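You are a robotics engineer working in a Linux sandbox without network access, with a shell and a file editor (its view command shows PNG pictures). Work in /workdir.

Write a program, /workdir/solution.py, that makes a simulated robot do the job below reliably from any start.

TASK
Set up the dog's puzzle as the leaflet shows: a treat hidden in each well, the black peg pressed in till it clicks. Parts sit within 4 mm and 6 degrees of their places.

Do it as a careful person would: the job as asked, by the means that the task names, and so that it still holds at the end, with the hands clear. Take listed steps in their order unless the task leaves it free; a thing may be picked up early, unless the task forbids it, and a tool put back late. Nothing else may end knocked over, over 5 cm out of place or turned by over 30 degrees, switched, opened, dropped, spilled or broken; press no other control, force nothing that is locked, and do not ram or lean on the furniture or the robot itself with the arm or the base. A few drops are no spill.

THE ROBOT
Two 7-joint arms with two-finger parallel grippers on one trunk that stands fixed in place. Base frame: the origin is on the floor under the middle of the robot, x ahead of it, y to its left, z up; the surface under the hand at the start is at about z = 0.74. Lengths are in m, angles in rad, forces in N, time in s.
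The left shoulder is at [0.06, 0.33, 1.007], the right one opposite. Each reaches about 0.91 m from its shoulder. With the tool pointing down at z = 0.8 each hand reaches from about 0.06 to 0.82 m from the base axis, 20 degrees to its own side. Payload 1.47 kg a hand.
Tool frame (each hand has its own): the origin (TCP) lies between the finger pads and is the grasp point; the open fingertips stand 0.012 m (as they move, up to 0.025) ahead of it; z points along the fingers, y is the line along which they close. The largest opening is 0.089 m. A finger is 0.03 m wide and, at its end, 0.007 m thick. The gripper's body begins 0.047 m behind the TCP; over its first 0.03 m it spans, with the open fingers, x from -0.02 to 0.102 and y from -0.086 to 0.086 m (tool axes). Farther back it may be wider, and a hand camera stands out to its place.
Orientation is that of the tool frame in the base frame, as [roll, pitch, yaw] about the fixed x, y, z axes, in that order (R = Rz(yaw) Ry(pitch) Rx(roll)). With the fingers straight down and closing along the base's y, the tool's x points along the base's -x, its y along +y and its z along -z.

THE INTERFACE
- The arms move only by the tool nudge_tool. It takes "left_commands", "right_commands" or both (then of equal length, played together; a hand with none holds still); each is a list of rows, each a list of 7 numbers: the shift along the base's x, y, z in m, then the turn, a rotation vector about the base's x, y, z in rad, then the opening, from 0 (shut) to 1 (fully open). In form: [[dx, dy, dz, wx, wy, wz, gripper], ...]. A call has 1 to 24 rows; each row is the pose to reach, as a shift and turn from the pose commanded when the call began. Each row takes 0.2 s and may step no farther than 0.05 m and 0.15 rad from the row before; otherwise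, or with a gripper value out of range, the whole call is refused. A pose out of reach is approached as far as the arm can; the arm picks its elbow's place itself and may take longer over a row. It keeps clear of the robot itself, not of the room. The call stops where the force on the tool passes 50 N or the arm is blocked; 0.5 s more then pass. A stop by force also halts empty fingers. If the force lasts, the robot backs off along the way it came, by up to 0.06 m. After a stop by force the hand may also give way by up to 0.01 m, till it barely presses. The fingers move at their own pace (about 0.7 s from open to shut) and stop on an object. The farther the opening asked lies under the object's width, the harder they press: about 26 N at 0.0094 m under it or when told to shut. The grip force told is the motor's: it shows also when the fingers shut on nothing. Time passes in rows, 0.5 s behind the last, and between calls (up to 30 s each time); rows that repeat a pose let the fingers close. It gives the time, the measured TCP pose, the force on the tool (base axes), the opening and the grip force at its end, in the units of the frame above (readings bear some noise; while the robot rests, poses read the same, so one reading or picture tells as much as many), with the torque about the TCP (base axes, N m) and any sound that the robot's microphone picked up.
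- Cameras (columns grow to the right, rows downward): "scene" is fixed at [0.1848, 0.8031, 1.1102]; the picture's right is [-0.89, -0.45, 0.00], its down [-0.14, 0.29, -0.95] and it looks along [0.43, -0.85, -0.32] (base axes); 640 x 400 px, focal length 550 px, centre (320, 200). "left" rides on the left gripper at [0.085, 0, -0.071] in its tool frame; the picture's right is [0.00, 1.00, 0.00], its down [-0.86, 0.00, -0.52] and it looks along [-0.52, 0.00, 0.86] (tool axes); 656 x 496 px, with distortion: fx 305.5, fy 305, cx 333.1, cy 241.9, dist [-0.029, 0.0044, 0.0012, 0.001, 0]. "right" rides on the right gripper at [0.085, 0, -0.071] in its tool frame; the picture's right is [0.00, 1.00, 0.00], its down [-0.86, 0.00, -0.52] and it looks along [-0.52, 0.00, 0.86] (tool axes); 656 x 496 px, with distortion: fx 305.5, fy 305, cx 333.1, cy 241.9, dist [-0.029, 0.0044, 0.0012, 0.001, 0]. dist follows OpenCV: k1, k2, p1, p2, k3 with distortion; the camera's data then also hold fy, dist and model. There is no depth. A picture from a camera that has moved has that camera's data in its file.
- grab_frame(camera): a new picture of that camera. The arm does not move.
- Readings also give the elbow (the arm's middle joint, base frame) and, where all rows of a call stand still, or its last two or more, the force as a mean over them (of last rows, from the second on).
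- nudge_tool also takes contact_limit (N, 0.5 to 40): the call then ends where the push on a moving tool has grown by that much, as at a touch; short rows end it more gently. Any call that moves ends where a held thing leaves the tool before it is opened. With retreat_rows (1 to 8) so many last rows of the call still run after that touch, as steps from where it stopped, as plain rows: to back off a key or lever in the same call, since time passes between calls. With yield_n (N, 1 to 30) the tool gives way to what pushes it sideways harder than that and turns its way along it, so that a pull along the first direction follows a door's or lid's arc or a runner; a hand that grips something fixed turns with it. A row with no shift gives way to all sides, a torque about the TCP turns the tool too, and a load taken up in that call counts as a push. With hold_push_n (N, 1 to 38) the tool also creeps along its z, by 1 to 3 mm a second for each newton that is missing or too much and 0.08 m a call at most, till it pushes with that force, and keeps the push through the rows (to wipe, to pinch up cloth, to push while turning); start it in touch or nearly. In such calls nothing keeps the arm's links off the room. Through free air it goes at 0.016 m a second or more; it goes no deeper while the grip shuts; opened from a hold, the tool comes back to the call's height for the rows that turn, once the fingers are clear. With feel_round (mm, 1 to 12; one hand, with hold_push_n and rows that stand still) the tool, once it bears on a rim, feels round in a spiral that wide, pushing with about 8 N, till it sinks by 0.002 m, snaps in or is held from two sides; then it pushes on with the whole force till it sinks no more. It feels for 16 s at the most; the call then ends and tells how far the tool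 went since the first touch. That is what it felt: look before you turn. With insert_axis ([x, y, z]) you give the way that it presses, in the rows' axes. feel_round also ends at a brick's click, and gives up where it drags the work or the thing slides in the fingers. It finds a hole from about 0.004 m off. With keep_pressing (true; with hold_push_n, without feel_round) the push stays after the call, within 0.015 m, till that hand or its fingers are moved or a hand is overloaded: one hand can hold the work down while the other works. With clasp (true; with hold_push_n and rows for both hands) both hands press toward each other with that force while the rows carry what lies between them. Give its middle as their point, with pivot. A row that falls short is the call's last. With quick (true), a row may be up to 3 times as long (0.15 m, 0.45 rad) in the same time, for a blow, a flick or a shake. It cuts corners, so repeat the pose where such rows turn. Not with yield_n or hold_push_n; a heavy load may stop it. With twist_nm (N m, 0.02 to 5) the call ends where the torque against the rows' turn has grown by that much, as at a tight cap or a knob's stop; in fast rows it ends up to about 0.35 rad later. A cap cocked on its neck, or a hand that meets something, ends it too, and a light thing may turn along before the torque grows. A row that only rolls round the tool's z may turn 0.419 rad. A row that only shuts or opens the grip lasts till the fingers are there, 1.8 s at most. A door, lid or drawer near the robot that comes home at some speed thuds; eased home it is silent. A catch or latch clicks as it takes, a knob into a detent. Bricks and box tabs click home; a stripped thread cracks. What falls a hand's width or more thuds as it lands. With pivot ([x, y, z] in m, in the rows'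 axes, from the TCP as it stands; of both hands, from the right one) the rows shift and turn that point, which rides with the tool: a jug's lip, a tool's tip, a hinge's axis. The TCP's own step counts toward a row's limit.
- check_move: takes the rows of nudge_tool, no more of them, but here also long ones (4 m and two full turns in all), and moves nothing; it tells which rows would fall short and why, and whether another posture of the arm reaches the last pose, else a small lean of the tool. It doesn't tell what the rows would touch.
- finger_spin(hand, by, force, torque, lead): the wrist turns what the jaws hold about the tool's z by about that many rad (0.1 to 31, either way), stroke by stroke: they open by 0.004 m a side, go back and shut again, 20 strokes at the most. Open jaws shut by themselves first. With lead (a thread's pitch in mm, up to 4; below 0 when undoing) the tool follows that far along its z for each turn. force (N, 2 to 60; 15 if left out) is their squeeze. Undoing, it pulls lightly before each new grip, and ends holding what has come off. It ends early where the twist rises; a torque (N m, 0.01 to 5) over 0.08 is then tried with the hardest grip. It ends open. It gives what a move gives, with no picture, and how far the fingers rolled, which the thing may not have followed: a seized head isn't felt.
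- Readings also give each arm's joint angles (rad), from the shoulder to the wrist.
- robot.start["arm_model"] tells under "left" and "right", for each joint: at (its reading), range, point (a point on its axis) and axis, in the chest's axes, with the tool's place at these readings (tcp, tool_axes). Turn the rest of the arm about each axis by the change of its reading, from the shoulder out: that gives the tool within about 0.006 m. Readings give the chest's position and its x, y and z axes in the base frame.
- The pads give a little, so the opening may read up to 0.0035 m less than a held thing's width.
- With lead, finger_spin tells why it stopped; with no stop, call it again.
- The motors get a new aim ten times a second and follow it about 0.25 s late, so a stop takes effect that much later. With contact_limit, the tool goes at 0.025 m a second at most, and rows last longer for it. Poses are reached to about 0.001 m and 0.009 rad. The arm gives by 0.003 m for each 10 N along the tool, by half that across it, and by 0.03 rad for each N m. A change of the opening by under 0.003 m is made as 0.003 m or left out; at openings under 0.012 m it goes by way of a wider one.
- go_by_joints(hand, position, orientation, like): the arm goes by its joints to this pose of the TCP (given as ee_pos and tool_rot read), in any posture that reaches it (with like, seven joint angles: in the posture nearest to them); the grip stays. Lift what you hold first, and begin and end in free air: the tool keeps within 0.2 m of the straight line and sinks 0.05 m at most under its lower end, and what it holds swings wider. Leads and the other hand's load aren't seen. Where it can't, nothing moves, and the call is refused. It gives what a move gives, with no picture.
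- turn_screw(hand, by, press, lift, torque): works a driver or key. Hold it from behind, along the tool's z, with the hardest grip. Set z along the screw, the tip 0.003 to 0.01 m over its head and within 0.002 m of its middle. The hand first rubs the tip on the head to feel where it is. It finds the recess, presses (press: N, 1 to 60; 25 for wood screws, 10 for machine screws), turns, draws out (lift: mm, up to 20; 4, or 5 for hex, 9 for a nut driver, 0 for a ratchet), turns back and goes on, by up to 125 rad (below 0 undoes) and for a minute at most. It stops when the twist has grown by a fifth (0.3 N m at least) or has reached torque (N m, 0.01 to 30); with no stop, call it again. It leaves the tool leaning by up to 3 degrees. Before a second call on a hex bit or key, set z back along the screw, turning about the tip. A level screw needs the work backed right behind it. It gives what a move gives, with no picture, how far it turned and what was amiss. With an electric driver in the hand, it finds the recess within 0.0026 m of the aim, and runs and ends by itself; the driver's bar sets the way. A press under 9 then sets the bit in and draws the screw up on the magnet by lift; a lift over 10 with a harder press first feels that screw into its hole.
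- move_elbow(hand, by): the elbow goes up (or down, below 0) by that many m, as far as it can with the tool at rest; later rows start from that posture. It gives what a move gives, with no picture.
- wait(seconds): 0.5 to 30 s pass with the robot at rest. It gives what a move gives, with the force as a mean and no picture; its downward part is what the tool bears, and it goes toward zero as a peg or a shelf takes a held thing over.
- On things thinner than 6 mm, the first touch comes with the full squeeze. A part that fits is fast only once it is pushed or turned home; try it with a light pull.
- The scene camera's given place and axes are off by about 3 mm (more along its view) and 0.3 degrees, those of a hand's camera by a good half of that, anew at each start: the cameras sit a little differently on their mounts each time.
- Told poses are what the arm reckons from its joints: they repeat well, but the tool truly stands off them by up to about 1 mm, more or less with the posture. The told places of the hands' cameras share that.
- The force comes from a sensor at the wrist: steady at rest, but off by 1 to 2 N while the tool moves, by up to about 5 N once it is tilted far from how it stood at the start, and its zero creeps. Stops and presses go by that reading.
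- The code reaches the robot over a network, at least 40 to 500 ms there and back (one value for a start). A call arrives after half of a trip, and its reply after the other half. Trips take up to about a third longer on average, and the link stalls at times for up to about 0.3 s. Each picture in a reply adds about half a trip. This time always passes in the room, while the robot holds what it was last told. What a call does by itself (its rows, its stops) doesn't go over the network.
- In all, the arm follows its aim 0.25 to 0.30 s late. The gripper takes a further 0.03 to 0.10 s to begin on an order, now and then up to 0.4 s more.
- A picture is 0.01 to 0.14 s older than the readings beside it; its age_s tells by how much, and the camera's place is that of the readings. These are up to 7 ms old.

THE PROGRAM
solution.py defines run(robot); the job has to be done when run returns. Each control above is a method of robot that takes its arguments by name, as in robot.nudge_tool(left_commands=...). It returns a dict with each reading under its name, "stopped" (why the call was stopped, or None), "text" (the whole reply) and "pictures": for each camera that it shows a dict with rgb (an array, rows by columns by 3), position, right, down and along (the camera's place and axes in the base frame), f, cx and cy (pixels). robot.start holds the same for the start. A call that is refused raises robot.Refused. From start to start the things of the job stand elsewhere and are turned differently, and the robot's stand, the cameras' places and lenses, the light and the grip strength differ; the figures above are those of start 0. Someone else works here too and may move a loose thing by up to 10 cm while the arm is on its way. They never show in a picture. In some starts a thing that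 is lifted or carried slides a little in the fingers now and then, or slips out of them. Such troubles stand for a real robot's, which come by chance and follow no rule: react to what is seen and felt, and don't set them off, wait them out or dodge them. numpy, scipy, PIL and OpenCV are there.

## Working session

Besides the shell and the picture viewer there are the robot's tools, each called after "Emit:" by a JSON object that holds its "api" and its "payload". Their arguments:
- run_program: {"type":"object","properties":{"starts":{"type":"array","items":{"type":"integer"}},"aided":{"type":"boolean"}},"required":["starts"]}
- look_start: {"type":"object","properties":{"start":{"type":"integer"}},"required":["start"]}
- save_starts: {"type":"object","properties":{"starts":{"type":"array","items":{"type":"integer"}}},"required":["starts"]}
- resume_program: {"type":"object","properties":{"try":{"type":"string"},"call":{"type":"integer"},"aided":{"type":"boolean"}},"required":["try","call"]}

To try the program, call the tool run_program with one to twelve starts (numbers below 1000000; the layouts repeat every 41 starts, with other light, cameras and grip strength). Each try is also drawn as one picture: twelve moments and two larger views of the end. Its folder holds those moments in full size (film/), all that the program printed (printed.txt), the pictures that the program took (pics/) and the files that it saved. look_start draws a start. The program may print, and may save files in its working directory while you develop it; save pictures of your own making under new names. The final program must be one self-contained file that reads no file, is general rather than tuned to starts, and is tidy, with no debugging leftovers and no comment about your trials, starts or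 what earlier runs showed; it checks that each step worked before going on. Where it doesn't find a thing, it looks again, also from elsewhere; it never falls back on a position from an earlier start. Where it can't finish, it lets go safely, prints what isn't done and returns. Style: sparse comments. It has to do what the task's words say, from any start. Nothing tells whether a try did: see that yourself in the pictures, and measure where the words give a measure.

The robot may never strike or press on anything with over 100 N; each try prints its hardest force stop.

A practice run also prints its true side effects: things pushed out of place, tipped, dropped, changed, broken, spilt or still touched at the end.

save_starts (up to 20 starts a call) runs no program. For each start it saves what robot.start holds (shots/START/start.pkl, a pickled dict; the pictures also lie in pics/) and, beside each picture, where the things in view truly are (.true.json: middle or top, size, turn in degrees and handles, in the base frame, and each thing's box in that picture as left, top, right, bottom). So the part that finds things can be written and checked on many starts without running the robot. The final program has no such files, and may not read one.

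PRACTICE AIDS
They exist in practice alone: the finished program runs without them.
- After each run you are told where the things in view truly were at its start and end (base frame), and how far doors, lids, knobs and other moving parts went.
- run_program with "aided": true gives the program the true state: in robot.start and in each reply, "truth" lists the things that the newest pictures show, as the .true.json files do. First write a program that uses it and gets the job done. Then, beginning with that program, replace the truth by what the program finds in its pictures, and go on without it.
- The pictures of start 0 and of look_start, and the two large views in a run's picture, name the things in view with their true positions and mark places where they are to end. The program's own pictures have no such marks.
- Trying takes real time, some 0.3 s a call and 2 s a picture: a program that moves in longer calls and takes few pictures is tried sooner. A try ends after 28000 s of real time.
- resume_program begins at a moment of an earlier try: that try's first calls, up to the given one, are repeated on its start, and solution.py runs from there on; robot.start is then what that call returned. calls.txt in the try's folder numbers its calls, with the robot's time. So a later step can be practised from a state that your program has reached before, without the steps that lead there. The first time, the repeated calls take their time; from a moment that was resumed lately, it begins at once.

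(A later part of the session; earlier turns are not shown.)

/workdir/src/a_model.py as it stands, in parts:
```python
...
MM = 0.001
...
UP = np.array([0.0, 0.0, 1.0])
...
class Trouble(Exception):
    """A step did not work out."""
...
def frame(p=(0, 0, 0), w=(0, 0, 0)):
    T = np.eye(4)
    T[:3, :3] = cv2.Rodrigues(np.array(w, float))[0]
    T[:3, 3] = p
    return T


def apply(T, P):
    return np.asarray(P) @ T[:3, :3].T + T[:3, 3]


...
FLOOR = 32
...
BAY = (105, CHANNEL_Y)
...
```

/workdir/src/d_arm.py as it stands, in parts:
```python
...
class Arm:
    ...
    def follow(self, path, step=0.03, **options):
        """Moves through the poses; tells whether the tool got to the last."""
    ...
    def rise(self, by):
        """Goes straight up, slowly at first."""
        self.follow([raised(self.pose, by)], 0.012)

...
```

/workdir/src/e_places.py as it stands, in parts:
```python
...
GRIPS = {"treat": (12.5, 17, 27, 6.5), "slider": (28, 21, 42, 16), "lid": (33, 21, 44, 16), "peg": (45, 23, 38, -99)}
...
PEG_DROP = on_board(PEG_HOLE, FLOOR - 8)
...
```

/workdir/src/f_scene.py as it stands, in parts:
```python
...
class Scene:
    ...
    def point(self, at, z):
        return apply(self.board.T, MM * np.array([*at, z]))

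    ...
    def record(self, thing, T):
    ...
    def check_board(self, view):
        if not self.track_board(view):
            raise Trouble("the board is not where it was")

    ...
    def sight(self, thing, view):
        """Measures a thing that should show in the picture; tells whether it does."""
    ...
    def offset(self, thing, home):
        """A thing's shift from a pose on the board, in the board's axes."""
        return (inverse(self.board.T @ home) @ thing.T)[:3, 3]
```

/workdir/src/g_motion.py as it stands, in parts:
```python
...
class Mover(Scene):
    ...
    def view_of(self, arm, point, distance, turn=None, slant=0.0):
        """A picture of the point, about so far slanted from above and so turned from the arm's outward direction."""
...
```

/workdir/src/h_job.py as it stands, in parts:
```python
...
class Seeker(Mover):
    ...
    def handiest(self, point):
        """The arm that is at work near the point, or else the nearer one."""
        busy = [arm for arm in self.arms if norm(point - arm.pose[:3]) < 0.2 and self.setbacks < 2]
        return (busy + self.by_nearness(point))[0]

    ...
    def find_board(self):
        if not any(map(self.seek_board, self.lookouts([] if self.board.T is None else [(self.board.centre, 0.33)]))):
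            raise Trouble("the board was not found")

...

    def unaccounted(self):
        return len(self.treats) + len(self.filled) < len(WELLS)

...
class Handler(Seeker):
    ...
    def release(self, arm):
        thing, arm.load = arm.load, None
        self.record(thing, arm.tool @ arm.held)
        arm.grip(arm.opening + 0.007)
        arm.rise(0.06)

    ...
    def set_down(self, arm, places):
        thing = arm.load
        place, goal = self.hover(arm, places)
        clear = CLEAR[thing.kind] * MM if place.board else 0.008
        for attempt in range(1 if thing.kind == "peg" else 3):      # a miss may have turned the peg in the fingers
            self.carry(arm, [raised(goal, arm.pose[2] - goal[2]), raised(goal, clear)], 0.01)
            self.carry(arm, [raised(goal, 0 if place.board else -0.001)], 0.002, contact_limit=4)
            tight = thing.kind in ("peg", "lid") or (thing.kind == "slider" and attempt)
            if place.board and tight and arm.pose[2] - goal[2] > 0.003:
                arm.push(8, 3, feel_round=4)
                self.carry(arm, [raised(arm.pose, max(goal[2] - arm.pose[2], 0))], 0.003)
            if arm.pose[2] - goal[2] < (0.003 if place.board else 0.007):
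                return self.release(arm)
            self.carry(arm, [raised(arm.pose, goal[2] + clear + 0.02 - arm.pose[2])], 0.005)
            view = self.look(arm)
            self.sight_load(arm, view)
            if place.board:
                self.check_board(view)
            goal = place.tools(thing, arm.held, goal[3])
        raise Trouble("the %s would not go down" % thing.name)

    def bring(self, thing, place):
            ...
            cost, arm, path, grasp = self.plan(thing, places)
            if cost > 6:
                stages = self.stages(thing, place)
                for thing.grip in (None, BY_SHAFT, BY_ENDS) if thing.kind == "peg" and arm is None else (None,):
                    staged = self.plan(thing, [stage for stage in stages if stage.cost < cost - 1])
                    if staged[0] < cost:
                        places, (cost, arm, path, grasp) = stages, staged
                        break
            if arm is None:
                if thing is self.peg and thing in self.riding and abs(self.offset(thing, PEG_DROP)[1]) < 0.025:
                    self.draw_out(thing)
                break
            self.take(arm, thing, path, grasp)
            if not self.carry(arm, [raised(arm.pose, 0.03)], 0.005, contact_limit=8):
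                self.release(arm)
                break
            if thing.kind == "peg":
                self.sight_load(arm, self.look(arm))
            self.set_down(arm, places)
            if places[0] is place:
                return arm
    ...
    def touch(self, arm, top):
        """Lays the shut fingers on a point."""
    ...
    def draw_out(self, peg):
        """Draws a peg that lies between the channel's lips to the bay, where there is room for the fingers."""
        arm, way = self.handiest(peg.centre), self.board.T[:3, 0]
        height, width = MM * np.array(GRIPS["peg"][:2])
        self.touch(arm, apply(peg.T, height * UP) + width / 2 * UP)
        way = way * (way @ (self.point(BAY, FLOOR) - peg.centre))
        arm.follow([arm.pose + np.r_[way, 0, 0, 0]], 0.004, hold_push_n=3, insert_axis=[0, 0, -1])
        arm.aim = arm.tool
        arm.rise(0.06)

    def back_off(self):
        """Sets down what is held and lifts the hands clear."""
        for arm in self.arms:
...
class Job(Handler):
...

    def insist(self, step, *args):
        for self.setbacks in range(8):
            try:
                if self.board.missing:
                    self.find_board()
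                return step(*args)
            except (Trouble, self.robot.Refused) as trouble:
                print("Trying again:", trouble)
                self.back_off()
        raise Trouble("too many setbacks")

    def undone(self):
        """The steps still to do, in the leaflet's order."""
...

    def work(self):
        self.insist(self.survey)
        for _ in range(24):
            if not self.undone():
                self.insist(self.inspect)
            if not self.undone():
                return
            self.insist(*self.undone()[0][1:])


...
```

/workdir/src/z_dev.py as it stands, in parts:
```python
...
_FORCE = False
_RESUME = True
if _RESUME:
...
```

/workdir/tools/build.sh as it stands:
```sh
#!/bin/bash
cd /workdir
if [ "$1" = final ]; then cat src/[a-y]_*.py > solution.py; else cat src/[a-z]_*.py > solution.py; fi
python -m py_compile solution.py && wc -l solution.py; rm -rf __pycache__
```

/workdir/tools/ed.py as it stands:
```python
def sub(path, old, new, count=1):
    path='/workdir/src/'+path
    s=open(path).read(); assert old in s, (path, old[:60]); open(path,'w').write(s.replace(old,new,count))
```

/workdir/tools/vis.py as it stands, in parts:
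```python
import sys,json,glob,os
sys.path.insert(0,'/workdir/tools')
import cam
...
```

```bash
cd /workdir/tools; cat ed.py; cat > /tmp/e1.py <<'EOF'
import sys; sys.path.insert(0,'/workdir/tools')
from ed import sub
sub('h_job.py', '''            if arm is None:
                if thing is self.peg and thing in self.riding and abs(self.offset(thing, PEG_DROP)[1]) < 0.025:
                    self.draw_out(thing)
                break
''', '''            if arm is None:
                if thing is self.peg and thing in self.riding and abs(self.offset(thing, PEG_DROP)[1]) < 0.025:
                    self.draw_out(thing)
                break
''')
sub('h_job.py', '''        """Draws a peg that lies between the channel's lips to the bay, where there is room for the fingers."""
        arm, way = self.handiest(peg.centre), self.board.T[:3, 0]
        height, width = MM * np.array(GRIPS["peg"][:2])
        self.touch(arm, apply(peg.T, height * UP) + width / 2 * UP)
        way = way * (way @ (self.point(BAY, FLOOR) - peg.centre))
        arm.follow([arm.pose + np.r_[way, 0, 0, 0]], 0.004, hold_push_n=3, insert_axis=[0, 0, -1])
        arm.aim = arm.tool
        arm.rise(0.06)
''', '''        """Draws a peg that lies between the channel's lips to the bay, where there is room for the fingers."""
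        arm, way = self.handiest(peg.centre), self.board.T[:3, 0]
        self.touch(arm, apply(peg.T, 0.018 * UP) + 0.0065 * UP)     # on its shaft; by its head it would tip up
        way = way * (way @ (self.point(BAY, FLOOR) - peg.centre))
        arm.follow([arm.pose + np.r_[way, 0, 0, 0]], 0.004, hold_push_n=2, insert_axis=[0, 0, -1])
        arm.aim = arm.tool
        arm.rise(0.06)
        self.riding.pop(peg)
        peg.T, peg.missing = frame(way) @ peg.T, True
        self.check_slider(arm, self.sliders["purple"])
''')
sub('h_job.py', '''        self.release(arm)
        view = self.view_of(arm, slider.centre, 0.16)
        self.check_board(view)
        if not self.sight(slider, view):
            raise Trouble("the %s does not show in the channel" % slider.name)
''', '''        self.release(arm)
        self.check_slider(arm, slider)
''')
sub('h_job.py', '''    def unaccounted(self):
''', '''    def check_slider(self, arm, slider):
        view = self.view_of(arm, slider.centre, 0.16)
        self.check_board(view)
        if not self.sight(slider, view):
            raise Trouble("the %s does not show in the channel" % slider.name)

    def unaccounted(self):
''')
sub('h_job.py', '''    def insist(self, step, *args):
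        for self.setbacks in range(8):
            try:
                if self.board.missing:
                    self.find_board()
                return step(*args)
''', '''    def insist(self, action):
        for self.setbacks in range(8):
            try:
                if self.board.missing:
                    self.find_board()
                return action()
''')
sub('h_job.py', '''    def work(self):
''', '''    def next_step(self):
        for _, action, *args in self.undone()[:1]:
            action(*args)

    def work(self):
''')
sub('h_job.py', '''            self.insist(*self.undone()[0][1:])
''', '''            self.insist(self.next_step)
''')
EOF
python /tmp/e1.py; cd /workdir; tools/build.sh
```

```text
def sub(path, old, new, count=1):
    path='/workdir/src/'+path
    s=open(path).read(); assert old in s, (path, old[:60]); open(path,'w').write(s.replace(old,new,count))
1911 solution.py
```

```bash
cd /workdir/tools; python - <<'EOF'
from ed import sub
sub('h_job.py', '''        self.riding.pop(peg)
        peg.T, peg.missing = frame(way) @ peg.T, True
''', '''        self.record(peg, frame(way) @ peg.T)
''')
EOF
cd /workdir; tools/build.sh
```

```text
1910 solution.py
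```

Emit:
{"api": "resume_program", "payload": {"try": "023_start20", "call": 202, "aided": true}}

```text
start 20: the program ran to its end; ended at 823 s after 227 calls; force stops 0; side effects: none; picture: runs/026_start20/film.png
truly, at the start (base frame, m): puzzle board middle [0.598, -0.054, 0.763], turned -97.0 degrees; dog treat middle [0.761, 0.287, 0.752], turned -129.0 degrees; dog treat middle [0.743, 0.246, 0.752], turned -122.0 degrees; dog treat middle [0.725, 0.205, 0.752], turned -115.0 degrees; dog treat middle [0.804, 0.269, 0.752], turned -108.0 degrees; dog treat middle [0.785, 0.227, 0.752], turned -101.0 degrees; dog treat middle [0.767, 0.186, 0.752], turned -94.0 degrees; blue lid middle [0.507, 0.181, 0.759], turned 121.0 degrees; red lid middle [0.607, 0.285, 0.759], turned -42.0 degrees; yellow lid middle [0.517, 0.398, 0.759], turned 143.0 degrees; orange slider middle [0.727, -0.502, 0.757], turned -19.0 degrees; purple slider middle [0.487, -0.394, 0.757], turned -54.0 degrees; green slider middle [0.637, -0.431, 0.757], turned -53.0 degrees; locking peg middle [0.748, -0.276, 0.75], turned -74.0 degrees; cup lid middle [0.597, 0.807, 0.747], turned -90.0 degrees
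truly, at the end (base frame, m): puzzle board middle [0.599, -0.053, 0.763], turned -97.0 degrees; blue lid middle [0.537, -0.14, 0.784], turned 105.0 degrees; red lid middle [0.561, 0.048, 0.784], turned -72.0 degrees; yellow lid middle [0.549, -0.047, 0.784], turned 99.0 degrees; orange slider middle [0.651, 0.002, 0.789], turned 83.0 degrees; purple slider middle [0.644, -0.049, 0.789], turned -97.0 degrees; green slider middle [0.658, 0.052, 0.789], turned -97.0 degrees; locking peg middle [0.64, -0.086, 0.773], turned 171.0 degrees
#58 Trying again: the purple slider does not show in the channel
#82 Trying again: the peg has shifted
#84 Trying again: the peg has shifted
#91 Trying again: the peg has swung round in the fingers
#225 The puzzle is set up.
#225 real 1041 cpu 67
```

```bash
cd /workdir; grep -v "^#[0-9]* t[0-9]* . \(go\|park\|view_of\)" runs/026_start20/log.txt | sed -n 1,150p | cut -c1-220; cat tools/show.py | head -40
```

```text
keys ['stopped', 'text', 'time', 'left_ee_pos', 'left_tool_rot', 'left_force', 'left_torque', 'left_opening', 'left_grip_force', 'left_joint angles', 'left_elbow', 'right_ee_pos', 'right_tool_rot', 'right_force', 'right_
#3 LOOK 1 right view_of<find_board
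    track_board (0.94) {0.93} board [598.45 -52.3  764.91] yaw -97.2 lean 0.0 | err [-0.55  0.7   1.91] yaw -97.0 tilt 0
#5 LOOK 2 right view_of<calibrate
#7 LOOK 3 right view_of<calibrate
#9 LOOK 4 right view_of<calibrate
#11 LOOK 5 right view_of<calibrate
    track_board (0.95) {0.93} board [597.29 -52.65 762.59] yaw -97.3 lean 0.0 | err [-1.71  0.35 -0.41] yaw -97.0 tilt 0
    calibrate [-0.64  0.4   2.35 -0.91  0.44  0.98]
#15 LOOK 6 left view_of<calibrate
#17 LOOK 7 left view_of<calibrate
#19 LOOK 8 left view_of<calibrate
#21 LOOK 9 left view_of<calibrate
    track_board (0.94) {0.94} board [597.82 -52.69 762.7 ] yaw -97.3 lean 0.0 | err [-1.18  0.31 -0.3 ] yaw -97.0 tilt 0
    calibrate [ 0.18  0.15 -1.79  0.46 -0.37 -0.77]
#23 t447 l swing_to<view_of {'hand': 'left'} [ 415.6  190.2 1000.7] F [-0.2, -0.3, -0.1] op 88.8/0  [ 0.54 -0.41  0.04  2.41 -0.42  1.07  1.49]
#24 LOOK 10 left view_of<survey
#26 LOOK 11 left view_of<survey
#29 LOOK 12 right view_of<survey
#31 LOOK 13 right view_of<survey
#33 t466 r swing_to<view_of {'hand': 'right'} [ 511.4  -71.8 1002. ] F [0.0, 0.0, -0.4] op 88.8/0  [ 0.48 -0.11  0.04  2.21 -0.    0.65  0.01]
#34 LOOK 14 right view_of<survey
#37 LOOK 15 left view_of<survey
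#39 t475 l swing_to<park {'hand': 'left'} [359.9 459.8 999.7] F [-0.8, -0.4, 0.4] op 88.8/0  [-0.4  -0.51 -0.01  2.42 -0.01  1.23  0.1 ]
#41 LOOK 16 right view_of<survey
    survey 0.00 board [597.82 -52.69 762.7 ] yaw -97.3 lean 0.0 | err [-1.18  0.31 -0.3 ] yaw -97.0 tilt 0
      0.00 leaflet [ 887.55 -154.38  870.5 ] yaw 4.5 lean 0.0
      0.90 peg block [ 705.36 -322.51  748.08] yaw 1.1 lean 0.0 | err [-1.64  0.49 -0.92] yaw -90.0 tilt 0
      0.98 blue lid [506.69 180.72 759.04] yaw -1.9 lean 0.0 | err [-0.31 -0.28  0.04] yaw 121.0 tilt 0
      0.96 yellow lid [516.6  398.25 758.9 ] yaw -2.1 lean 0.0 | err [-0.4   0.25 -0.1 ] yaw 143.0 tilt 0
      0.96 red lid [607.01 285.72 758.94] yaw -0.4 lean 0.0 | err [ 0.01  0.72 -0.06] yaw -42.0 tilt 0
      0.46 peg [851.4   24.02 749.92] yaw -26.8 lean 82.5 | err [206.4  106.02 -36.08] yaw -4.0 tilt 96
      0.75 treat [760.99 287.39 751.94] yaw 50.9 lean 0.0 | err [-0.01  0.39 -0.06] yaw -129.0 tilt 0
      0.71 treat [784.9  227.52 751.96] yaw -10.1 lean 0.0 | err [-0.1   0.52 -0.04] yaw -101.0 tilt 0
      0.68 treat [803.15 268.73 751.94] yaw 72.6 lean 0.0 | err [-0.85 -0.27 -0.06] yaw -108.0 tilt 0
#43 LOOK 17 right view_of<peg_in_hole
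    track_board (0.87) {0.85} board [597.45 -52.49 763.01] yaw -97.3 lean 0.1 | err [-1.55  0.51  0.01] yaw -97.0 tilt 0
    peg_in_hole False [0.21] peg [638.96 -85.61 789.7 ] yaw -97.3 lean 0.0 | err [-6.04 -3.61  3.7 ] yaw -4.0 tilt 96
#45 LOOK 18 right view_of<locate
#47 LOOK 19 right view_of<examine
#49 LOOK 20 right view_of<examine
#51 LOOK 21 right view_of<examine
    examine True [0.51] peg [643.54 -81.32 785.28] yaw 158.4 lean 97.1 | err [-1.46  0.68 -0.72] yaw -4.0 tilt 96
    plan None peg cost inf None
    stages [4.15 4.17 4.55 4.63 4.75 4.95 5.33 5.72 6.24 6.55  inf  inf]
    plan None peg cost inf None
    plan None peg cost inf None
    plan None peg cost inf None
#52 t507 r touch<draw_out  [644.8 -73.7 833.8] F [-0.2, -0.2, -0.3] op 0.0/23  
#53 t509 r touch<draw_out {'contact_limit': 3} [645.  -73.4 817.6] F [-0.4, -0.1, 0.2] op 0.0/23 {'stopped': 'stopped in row 8 (right hand): the force on the tool changed by as much as was asked'} [ 0.17  0.76  0.33  1.4
#54 t514 r draw_out<bring {'hold_push_n': 2, 'insert_axis': [0, 0, -1]} [ 634.2 -155.9  817.7] F [-0.2, -0.1, 0.8] op 0.0/23  
#55 t516 r rise<draw_out  [ 634.2 -155.3  877.7] F [-0.6, -0.2, -0.2] op 0.0/22  
#57 t520 r swing_to<view_of {'hand': 'right'} [637.  -96.2 850. ] F [-0.3, -0.3, -0.1] op 88.8/0  [ 0.29  0.54 -0.01  1.71  0.54  0.8  -1.52]
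#58 LOOK 22 right view_of<check_slider
    track_board (0.90) {0.95} board [597.61 -52.35 763.12] yaw -97.3 lean 0.0 | err [-1.39  0.65  0.12] yaw -97.0 tilt 0
    sight False [0.00] purple slider [643.36 -49.32 789.13] yaw -97.3 lean 0.0 | err [ 8.36 78.68  0.13] yaw -97.0 tilt 0
Trying again: the purple slider does not show in the channel
#60 LOOK 23 right view_of<locate
#62 t528 r swing_to<view_of {'hand': 'right'} [ 647.3 -139.7  894. ] F [-0.3, 0.0, 0.0] op 88.8/0  [0.23 0.65 0.   1.33 0.24 1.27 1.1 ]
#63 LOOK 24 right view_of<examine
#65 LOOK 25 right view_of<examine
#67 LOOK 26 right view_of<examine
    examine True [0.56] purple slider [ 633.36 -127.45  789.13] yaw -97.3 lean 0.0 | err [-1.64  0.55  0.13] yaw -97.0 tilt 0
#68 t539 r take<shift  [ 633.3 -128.   871.9] F [-0.5, 0.0, -0.1] op 41.6/0  
#69 LOOK 27 right take<shift
    track_board (0.96) {0.96} board [597.94 -52.16 763.22] yaw -97.3 lean 0.0 | err [-1.06  0.84  0.22] yaw -97.0 tilt 0
    sight True [0.78] purple slider [ 633.64 -128.05  789.21] yaw -97.3 lean 0.0 | err [-1.36 -0.05  0.21] yaw -97.0 tilt 0
#70 t541 r take<shift  [ 633.6 -128.   843.3] F [-0.4, 0.1, -0.4] op 41.6/0  
#71 t543 r take<shift {'contact_limit': 4} [ 633.4 -127.8  821.8] F [-0.5, 0.2, -0.1] op 41.6/0  
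#72 t544 r grip<take  [ 633.4 -127.8  822.1] F [-0.2, 0.1, 0.2] op 20.0/28  
#73 t546 r shift<slide {'contact_limit': 6} [ 636.5 -101.7  822. ] F [-0.3, 0.2, -0.1] op 20.0/28  
#74 t548 r shift<slide {'contact_limit': 6} [640.5 -75.3 822.8] F [-0.3, 0.1, -0.2] op 20.0/28  
#75 t550 r shift<slide {'contact_limit': 6} [643.3 -49.1 822.4] F [0.2, 0.1, -0.2] op 20.0/28  
#76 t552 r grip<release  [643.2 -49.1 822.5] F [-0.2, 0.3, 0.1] op 26.8/0  
#77 t554 r rise<release  [643. -49. 883.] F [0.1, 0.0, -0.2] op 26.8/0  
#79 t557 r swing_to<view_of {'hand': 'right'} [637.4 -98.8 850.8] F [-0.4, 0.3, 0.0] op 88.8/0  [ 0.29  0.54 -0.02  1.71  0.54  0.81 -1.53]
#80 LOOK 28 right view_of<check_slider
    track_board (0.87) {0.94} board [597.85 -51.78 763.09] yaw -97.3 lean 0.0 | err [-1.15  1.22  0.09] yaw -97.0 tilt 0
    sight True [0.48] purple slider [643.82 -46.97 789.11] yaw -97.3 lean 0.0 | err [-0.18  2.03  0.11] yaw -97.0 tilt 0
    plan None peg cost inf None
    stages [3.98 4.23 4.36 4.64 4.66 5.07 5.5  5.55 7.23 8.01  inf  inf]
    plan right peg cost 6.25 [ 0.63 -0.18  0.8   1.37  0.   -0.14]
#81 t564 r take<bring  [ 627.1 -179.8  854.8] F [-0.2, -0.1, -0.3] op 37.6/0  
#82 LOOK 29 right take<bring
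    track_board (0.90) {0.94} board [597.8  -51.96 763.06] yaw -97.3 lean 0.0 | err [-1.2   1.04  0.06] yaw -97.0 tilt 0
    sight True [0.59] peg [ 634.27 -158.83  785.22] yaw 162.8 lean 97.1 | err [-0.73  1.17  3.22] yaw -15.0 tilt 82
Trying again: the peg has shifted
    plan None peg cost inf None
    stages [4.22 4.38 4.4  4.42 4.62 4.93 5.38 5.48 7.08 8.03  inf  inf]
    plan right peg cost 7.21 [ 0.63 -0.18  0.8   1.43  0.   -0.26]
#83 t571 r take<bring  [ 627.4 -175.9  854.2] F [-0.4, 0.0, 0.1] op 37.6/0  
#84 LOOK 30 right take<bring
    track_board (0.93) {0.82} board [597.67 -52.22 763.01] yaw -97.3 lean 0.0 | err [-1.33  0.78  0.01] yaw -97.0 tilt 0
    sight True [0.62] peg [ 633.89 -159.38  785.04] yaw 164.2 lean 97.1 | err [-1.11  0.62  3.04] yaw -15.0 tilt 82
Trying again: the peg has shifted
    plan None peg cost inf None
    stages [4.47 4.54 4.8  4.88 4.9  5.34 5.64 5.97 7.46 8.1   inf  inf]
    plan None peg cost inf None
    plan right peg cost 6.95 [ 0.64 -0.15  0.81  1.5   0.18  0.14]
#85 t581 r take<bring  [ 637.8 -144.4  856.5] F [-0.1, -0.3, -0.1] op 25.6/0  
#86 LOOK 31 right take<bring
    track_board (0.96) {0.95} board [598.1  -52.3  763.03] yaw -97.3 lean 0.0 | err [-0.9   0.7   0.03] yaw -97.0 tilt 0
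    sight True [0.65] peg [ 634.62 -159.41  785.  ] yaw 161.0 lean 97.1 | err [-0.38  0.59  3.  ] yaw -15.0 tilt 82
#87 t582 r take<bring  [ 639.5 -145.8  828.1] F [-0.1, -0.2, 0.1] op 25.6/0  
#88 t584 r take<bring {'contact_limit': 4} [ 639.5 -146.2  805.7] F [0.0, -0.5, -0.1] op 25.6/0  
#89 t586 r grip<take  [ 639.6 -146.   805.8] F [0.0, -0.5, 0.4] op 14.0/28  
#90 t588 r bring<lock {'contact_limit': 8} [ 639.4 -145.7  836. ] F [-0.3, -0.1, -0.3] op 14.0/28  
#91 LOOK 32 right bring<lock
    sight_load FAILED (0.00) [0.65]
Trying again: the peg has swung round in the fingers
#92 t591 r hover<set_down  [ 539.5 -311.8  805.9] F [-0.4, -0.4, -0.2] op 14.0/28  
#93 LOOK 33 right hover<set_down
    sight_load (0.45) grip [-3.22 -0.25 23.27] axis [-0.97 -0.02 -0.23] peg [ 538.7  -326.29  784.14] yaw -166.2 lean 83.0 | err [-0.3   1.71  1.14] yaw -9.0 tilt 79
#94 t593 r set_down<back_off  [ 540.5 -311.   779.2] F [-0.1, -0.3, -0.4] op 14.0/28  
#95 t594 r set_down<back_off {'contact_limit': 4} [ 540.3 -310.9  774.3] F [-0.2, -0.3, 0.3] op 14.0/28 {'stopped': 'stopped in row 5 (right hand): the force on the tool changed by as much as was asked'} [ 0.21  0.37 -0.
#96 t595 r grip<set_down  [ 540.3 -310.8  774.3] F [-0.5, -0.4, 0.1] op 14.0/28  
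#97 t596 r grip<release  [ 540.3 -310.8  774.4] F [-0.3, -0.2, 0.2] op 20.8/0  
#98 t598 r rise<release  [ 540.4 -311.   834.8] F [-0.1, -0.4, -0.4] op 20.8/0  
#99 t600 r rise<back_off  [ 540.1 -311.2  860.1] F [-0.3, -0.5, -0.2] op 20.8/0  
#101 LOOK 34 right view_of<locate
#103 LOOK 35 right view_of<examine
#105 LOOK 36 right view_of<examine
#107 LOOK 37 right view_of<examine
    examine True [0.63] peg [ 538.32 -326.02  748.92] yaw -91.3 lean 82.5 | err [-0.68  0.98 -1.08] yaw -7.0 tilt 82
    plan right peg cost 4.50 [ 0.54 -0.35  0.77  1.55  0.74  0.  ]
#108 t620 r take<bring  [ 537.7 -351.3  820.6] F [-0.2, -0.1, -0.3] op 37.6/0  
#109 LOOK 38 right take<bring
    sight True [0.75] peg [ 538.77 -326.28  748.27] yaw -91.6 lean 82.5 | err [-0.23  0.72 -1.73] yaw -7.0 tilt 82
#110 t621 r take<bring  [ 538.1 -352.7  792.9] F [-0.1, -0.2, 0.0] op 37.6/0  
#111 t623 r take<bring {'contact_limit': 4} [ 538.  -353.1  771.8] F [-0.3, -0.2, -0.2] op 37.6/0  
#112 t624 r grip<take  [ 537.9 -353.1  771.7] F [-0.4, -0.2, -0.3] op 24.0/28  
#113 t626 r bring<lock {'contact_limit': 8} [ 538.4 -353.   802.1] F [-0.1, 0.1, 0.0] op 24.0/29  
#114 LOOK 39 right bring<lock
    sight_load (0.48) grip [-7.48 -0.5  19.21] axis [-0.65 -0.   -0.76] peg [ 538.6  -326.72  780.44] yaw -91.6 lean 82.7 | err [-0.4   0.28 -0.56] yaw -8.0 tilt 82
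#115 t630 r hover<set_down  [ 593.4 -226.8  879.1] F [-0.1, -0.5, -0.4] op 24.0/28  
#116 t634 r hover<set_down  [ 647.9 -100.5  853.8] F [-0.2, -0.4, -0.4] op 24.0/28  
#117 LOOK 40 right hover<set_down
    sight_load (0.43) grip [-6.33  0.28 18.78] axis [-0.65 -0.01 -0.76] peg [638.96 -86.16 824.56] yaw 120.3 lean 0.6 | err [-0.04 -0.16 -0.44] yaw 172.0 tilt 0
    track_board (0.73) {0.78} board [597.88 -52.72 762.55] yaw -97.2 lean 0.0 | err [-1.12  0.28 -0.45] yaw -97.0 tilt 0
#118 t636 r set_down<bring  [647.2 -99.9 831.4] F [-0.2, 0.1, 0.1] op 24.0/28  
#119 t638 r set_down<bring {'contact_limit': 4} [ 647.9 -100.5  819.3] F [0.4, -0.4, 0.3] op 24.0/28  
#120 t639 r grip<release  [ 647.9 -100.6  818.4] F [0.0, -0.2, -0.1] op 30.4/0  
#121 t641 r rise<release  [ 648.  -100.3  878.2] F [0.0, -0.3, 0.0] op 30.4/0  
#123 LOOK 41 right view_of<peg_in_hole
    track_board (0.88) {0.91} board [597.38 -52.58 763.17] yaw -97.3 lean 0.0 | err [-1.62  0.42  0.17] yaw -97.0 tilt 0
    peg_in_hole True [0.88] peg [638.53 -85.48 783.14] yaw -97.3 lean 0.0 | err [-1.47  0.52 -7.86] yaw 171.0 tilt 0
#124 t647 r touch<press  [638.5 -85.7 851.7] F [-0.2, -0.1, -0.2] op 0.0/23  
#125 t649 r touch<press {'contact_limit': 3} [638.9 -85.6 839.9] F [-0.4, 0.2, 0.6] op 0.0/23 {'stopped': 'stopped in row 7 (right hand): the force on the tool changed by as much as was asked'} [ 0.6   0.68 -0.27  1.47  
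#126 t651 r press<lock {'hold_push_n': 14, 'insert_axis': [0, 0, -1], 'yield_n': 2} [640.4 -84.7 832. ] F [-2.6, -0.9, 13.8] op 0.0/22  
#127 t653 r press<lock {'hold_push_n': 26, 'insert_axis': [0, 0, -1], 'yield_n': 2} [639.4 -85.6 822.5] F [-3.9, -1.8, 24.5] op 0.0/22 {'heard': 'snap'} [ 0.6   0.7  -0.26  1.5   0.21  0.96  1.33]
from runs import *
cols=int(sys.argv[1]); zoom=float(sys.argv[2]); size=int(sys.argv[3]); ims=[]
for a in sys.argv[4:]:
    if '_' in a: R=Run(a); continue
    v=R.view(int(a)); ims.append(label(draw(v,[],((333,275 if zoom>1 else 248),248/zoom),size,False),R.dir[-10:]+' '+a))
sheet(ims,cols)
```

View /workdir/runs/026_start20/film.png

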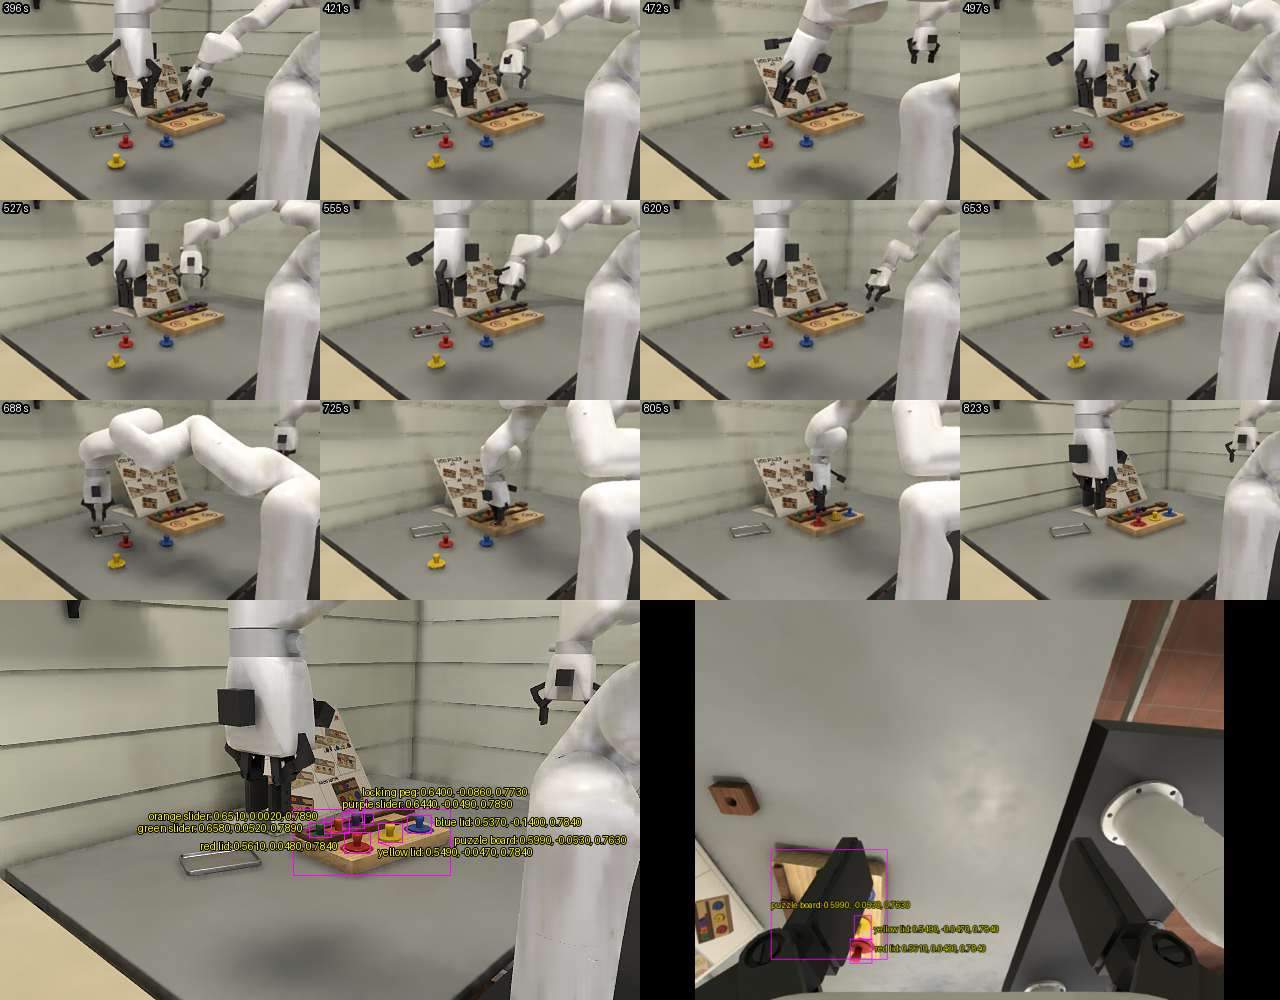

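```bash
cd /workdir; sed -i 's/^_RESUME = True/_RESUME = False/' src/z_dev.py; tools/build.sh; cp -r src old/src8; cd tools; cat vis.py | head -20; time timeout 560 python sim.py "range(0,10)"
```

```text
1910 solution.py
import sys,json,glob,os
sys.path.insert(0,'/workdir/tools')
import cam
exec(compile(''.join(open(f).read() for f in sorted(glob.glob('/workdir/src/[a-y]_*.py'))),'/workdir/solution.py','exec'))
NOM=np.eye(4); NOM[:3,:3]=np.array([[0,1,0],[-.856,0,-.517],[-.517,0,.856]]).T; NOM[:3,3]=[0.0847,0,-0.0702]
def view(path,opening=.0888,grey=None,mount=np.zeros(6)):
    p=cam.load(path); T=frame(p['position']); T[:3,:3]=np.array([p['right'],p['down'],p['along']]).T
    return View(p,T@inverse(NOM),opening,mount,grey)
def draw(v,items=(),crop=None,size=400,hand=True):
    im=np.clip(v.rgb[:,:,::-1]*125,0,255).astype(np.uint8); M=np.array([[1.,0,0],[0,1,0]])
    if crop is not None:
        c,h=crop; s=size/(2*h); M=np.array([[s,0,size/2-s*c[0]],[0,s,size/2-s*c[1]]]); im=cv2.warpAffine(im,M,(size,size),flags=cv2.INTER_CUBIC)
    im=np.ascontiguousarray(im)
    if hand:
        for k in cv2.findContours(v.hidden.astype(np.uint8),cv2.RETR_LIST,1)[0]: cv2.polylines(im,[(k[:,0]*M[0,0]+M[:,2]).astype(np.int32)],True,(0,160,255),1)
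    for th,T in items:
        for c,sd,ps in th.outlines:
            P,n=v.outline([apply(T,p) for p in ps],.0007)
            for u in v.project(P)*M[0,0]+M[:,2]:
                if 0<=u[0]<im.shape[1]-1 and 0<=u[1]<im.shape[0]-1: im[int(u[1]+.5),int(u[0]+.5)]=(255,255,255)
0 tL1.8 tL1.3 tL0.9 tL1.6 tL1.4 sR0.8 sR0.8 sR0.7 sR1.4 pR7.8 pR4.4 pR4.2 tL1.5 tL0.8 tL0.6 lL0.8 lL0.5 lL0.9 lL4.6 lL6.3 lL6.6 B[(10, ''), (10, '')] n222 cpu70  
1 tL1.8 tL1.4 tL1.7 tL1.4 sR0.7 sR0.7 sR2.3 pR5.2 tL1.0 tL1.2 tL0.7 tL0.4 lL0.9 lL0.9 lL1.5 B[(76, ''), (105, 'slider')] n196 cpu29  
2 tL1.7 tL1.3 tL1.5 tL1.3 tL1.7 sR0.9 sR0.6 sR2.1 sR0.9 pR4.0 pR4.1 tL1.1 tL0.5 tL0.9 tL0.4 tL0.9 lL0.6 lL0.8 lL0.5 lL0.8 B[(75, ''), (81, '')] n217 cpu45  
3 tL1.9 tL1.3 tL1.1 tL0.8 tL1.4 sR0.5 sR1.4 sR1.4 sR0.7 pXX pR6.2 pR5.6 pR4.2 tL0.9 tL0.9 tL0.3 tL0.8 lL0.6 lL1.8 lL0.8 B[(37, ''), (48, '')] n221 cpu50  
4 tL1.9 tL1.3 tL1.4 sR1.0 sR0.7 sR1.3 sR0.9 pXX pR6.0 pR4.1 pR4.3 tL1.3 tL0.7 tL0.7 lL1.3 lL0.9 lL5.4 B[(63, 'slider'), (82, '')] n212 cpu49  
5 tL1.8 tL1.2 tL1.6 sR3.2 sR3.2 sR0.7 sR0.5 sR0.6 pR4.2 tL1.2 tL0.6 tL1.0 tL0.5 tL0.9 lL1.0 lL1.1 lL0.7 lL0.6 B[(31, ''), (60, '')] n214 cpu45  
6 tL2.1 tL1.5 tL1.7 sR0.7 sR0.6 sR0.6 pXX pR6.5 pR4.9 tL2.8 tL1.2 tL1.0 tL0.5 tL0.3 lL0.5 lL1.8 lL1.7 lL2.7 B[(56, ''), (70, '')] n214 cpu50  
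7 tL1.9 tL1.0 tL1.4 sR0.7 sR0.8 sR1.4 sR0.7 pR7.5 pR5.4 pR7.3 pR5.2 pR4.4 tL1.1 tL0.8 tL0.9 lL0.7 lL0.7 lL0.5 lL3.1 lL3.4 B[(21, ''), (23, '')] n225 cpu62  
8 tL2.0 tL1.2 tL1.7 sR1.0 sR0.8 sR0.8 pXX pL6.2 pR3.7 tL1.5 tL1.0 tL0.7 tL0.7 tL0.3 lL0.5 lL0.5 lL0.6 lL0.5 lL1.2 lL1.3 B[(39, ''), (64, '')] n223 cpu51  
9 tL1.7 tL1.3 tL1.2 tL1.5 sR0.6 sR1.2 sR1.2 pXX pR5.6 pR4.9 tL1.1 tL0.6 tL0.9 tL1.0 lL0.8 lL0.6 lL0.6 lL0.5 lL1.2 B[(47, 'slider'), (67, '')] n219 cpu49  
real	4m46.570s
user	8m15.241s
sys	0m5.235s
```

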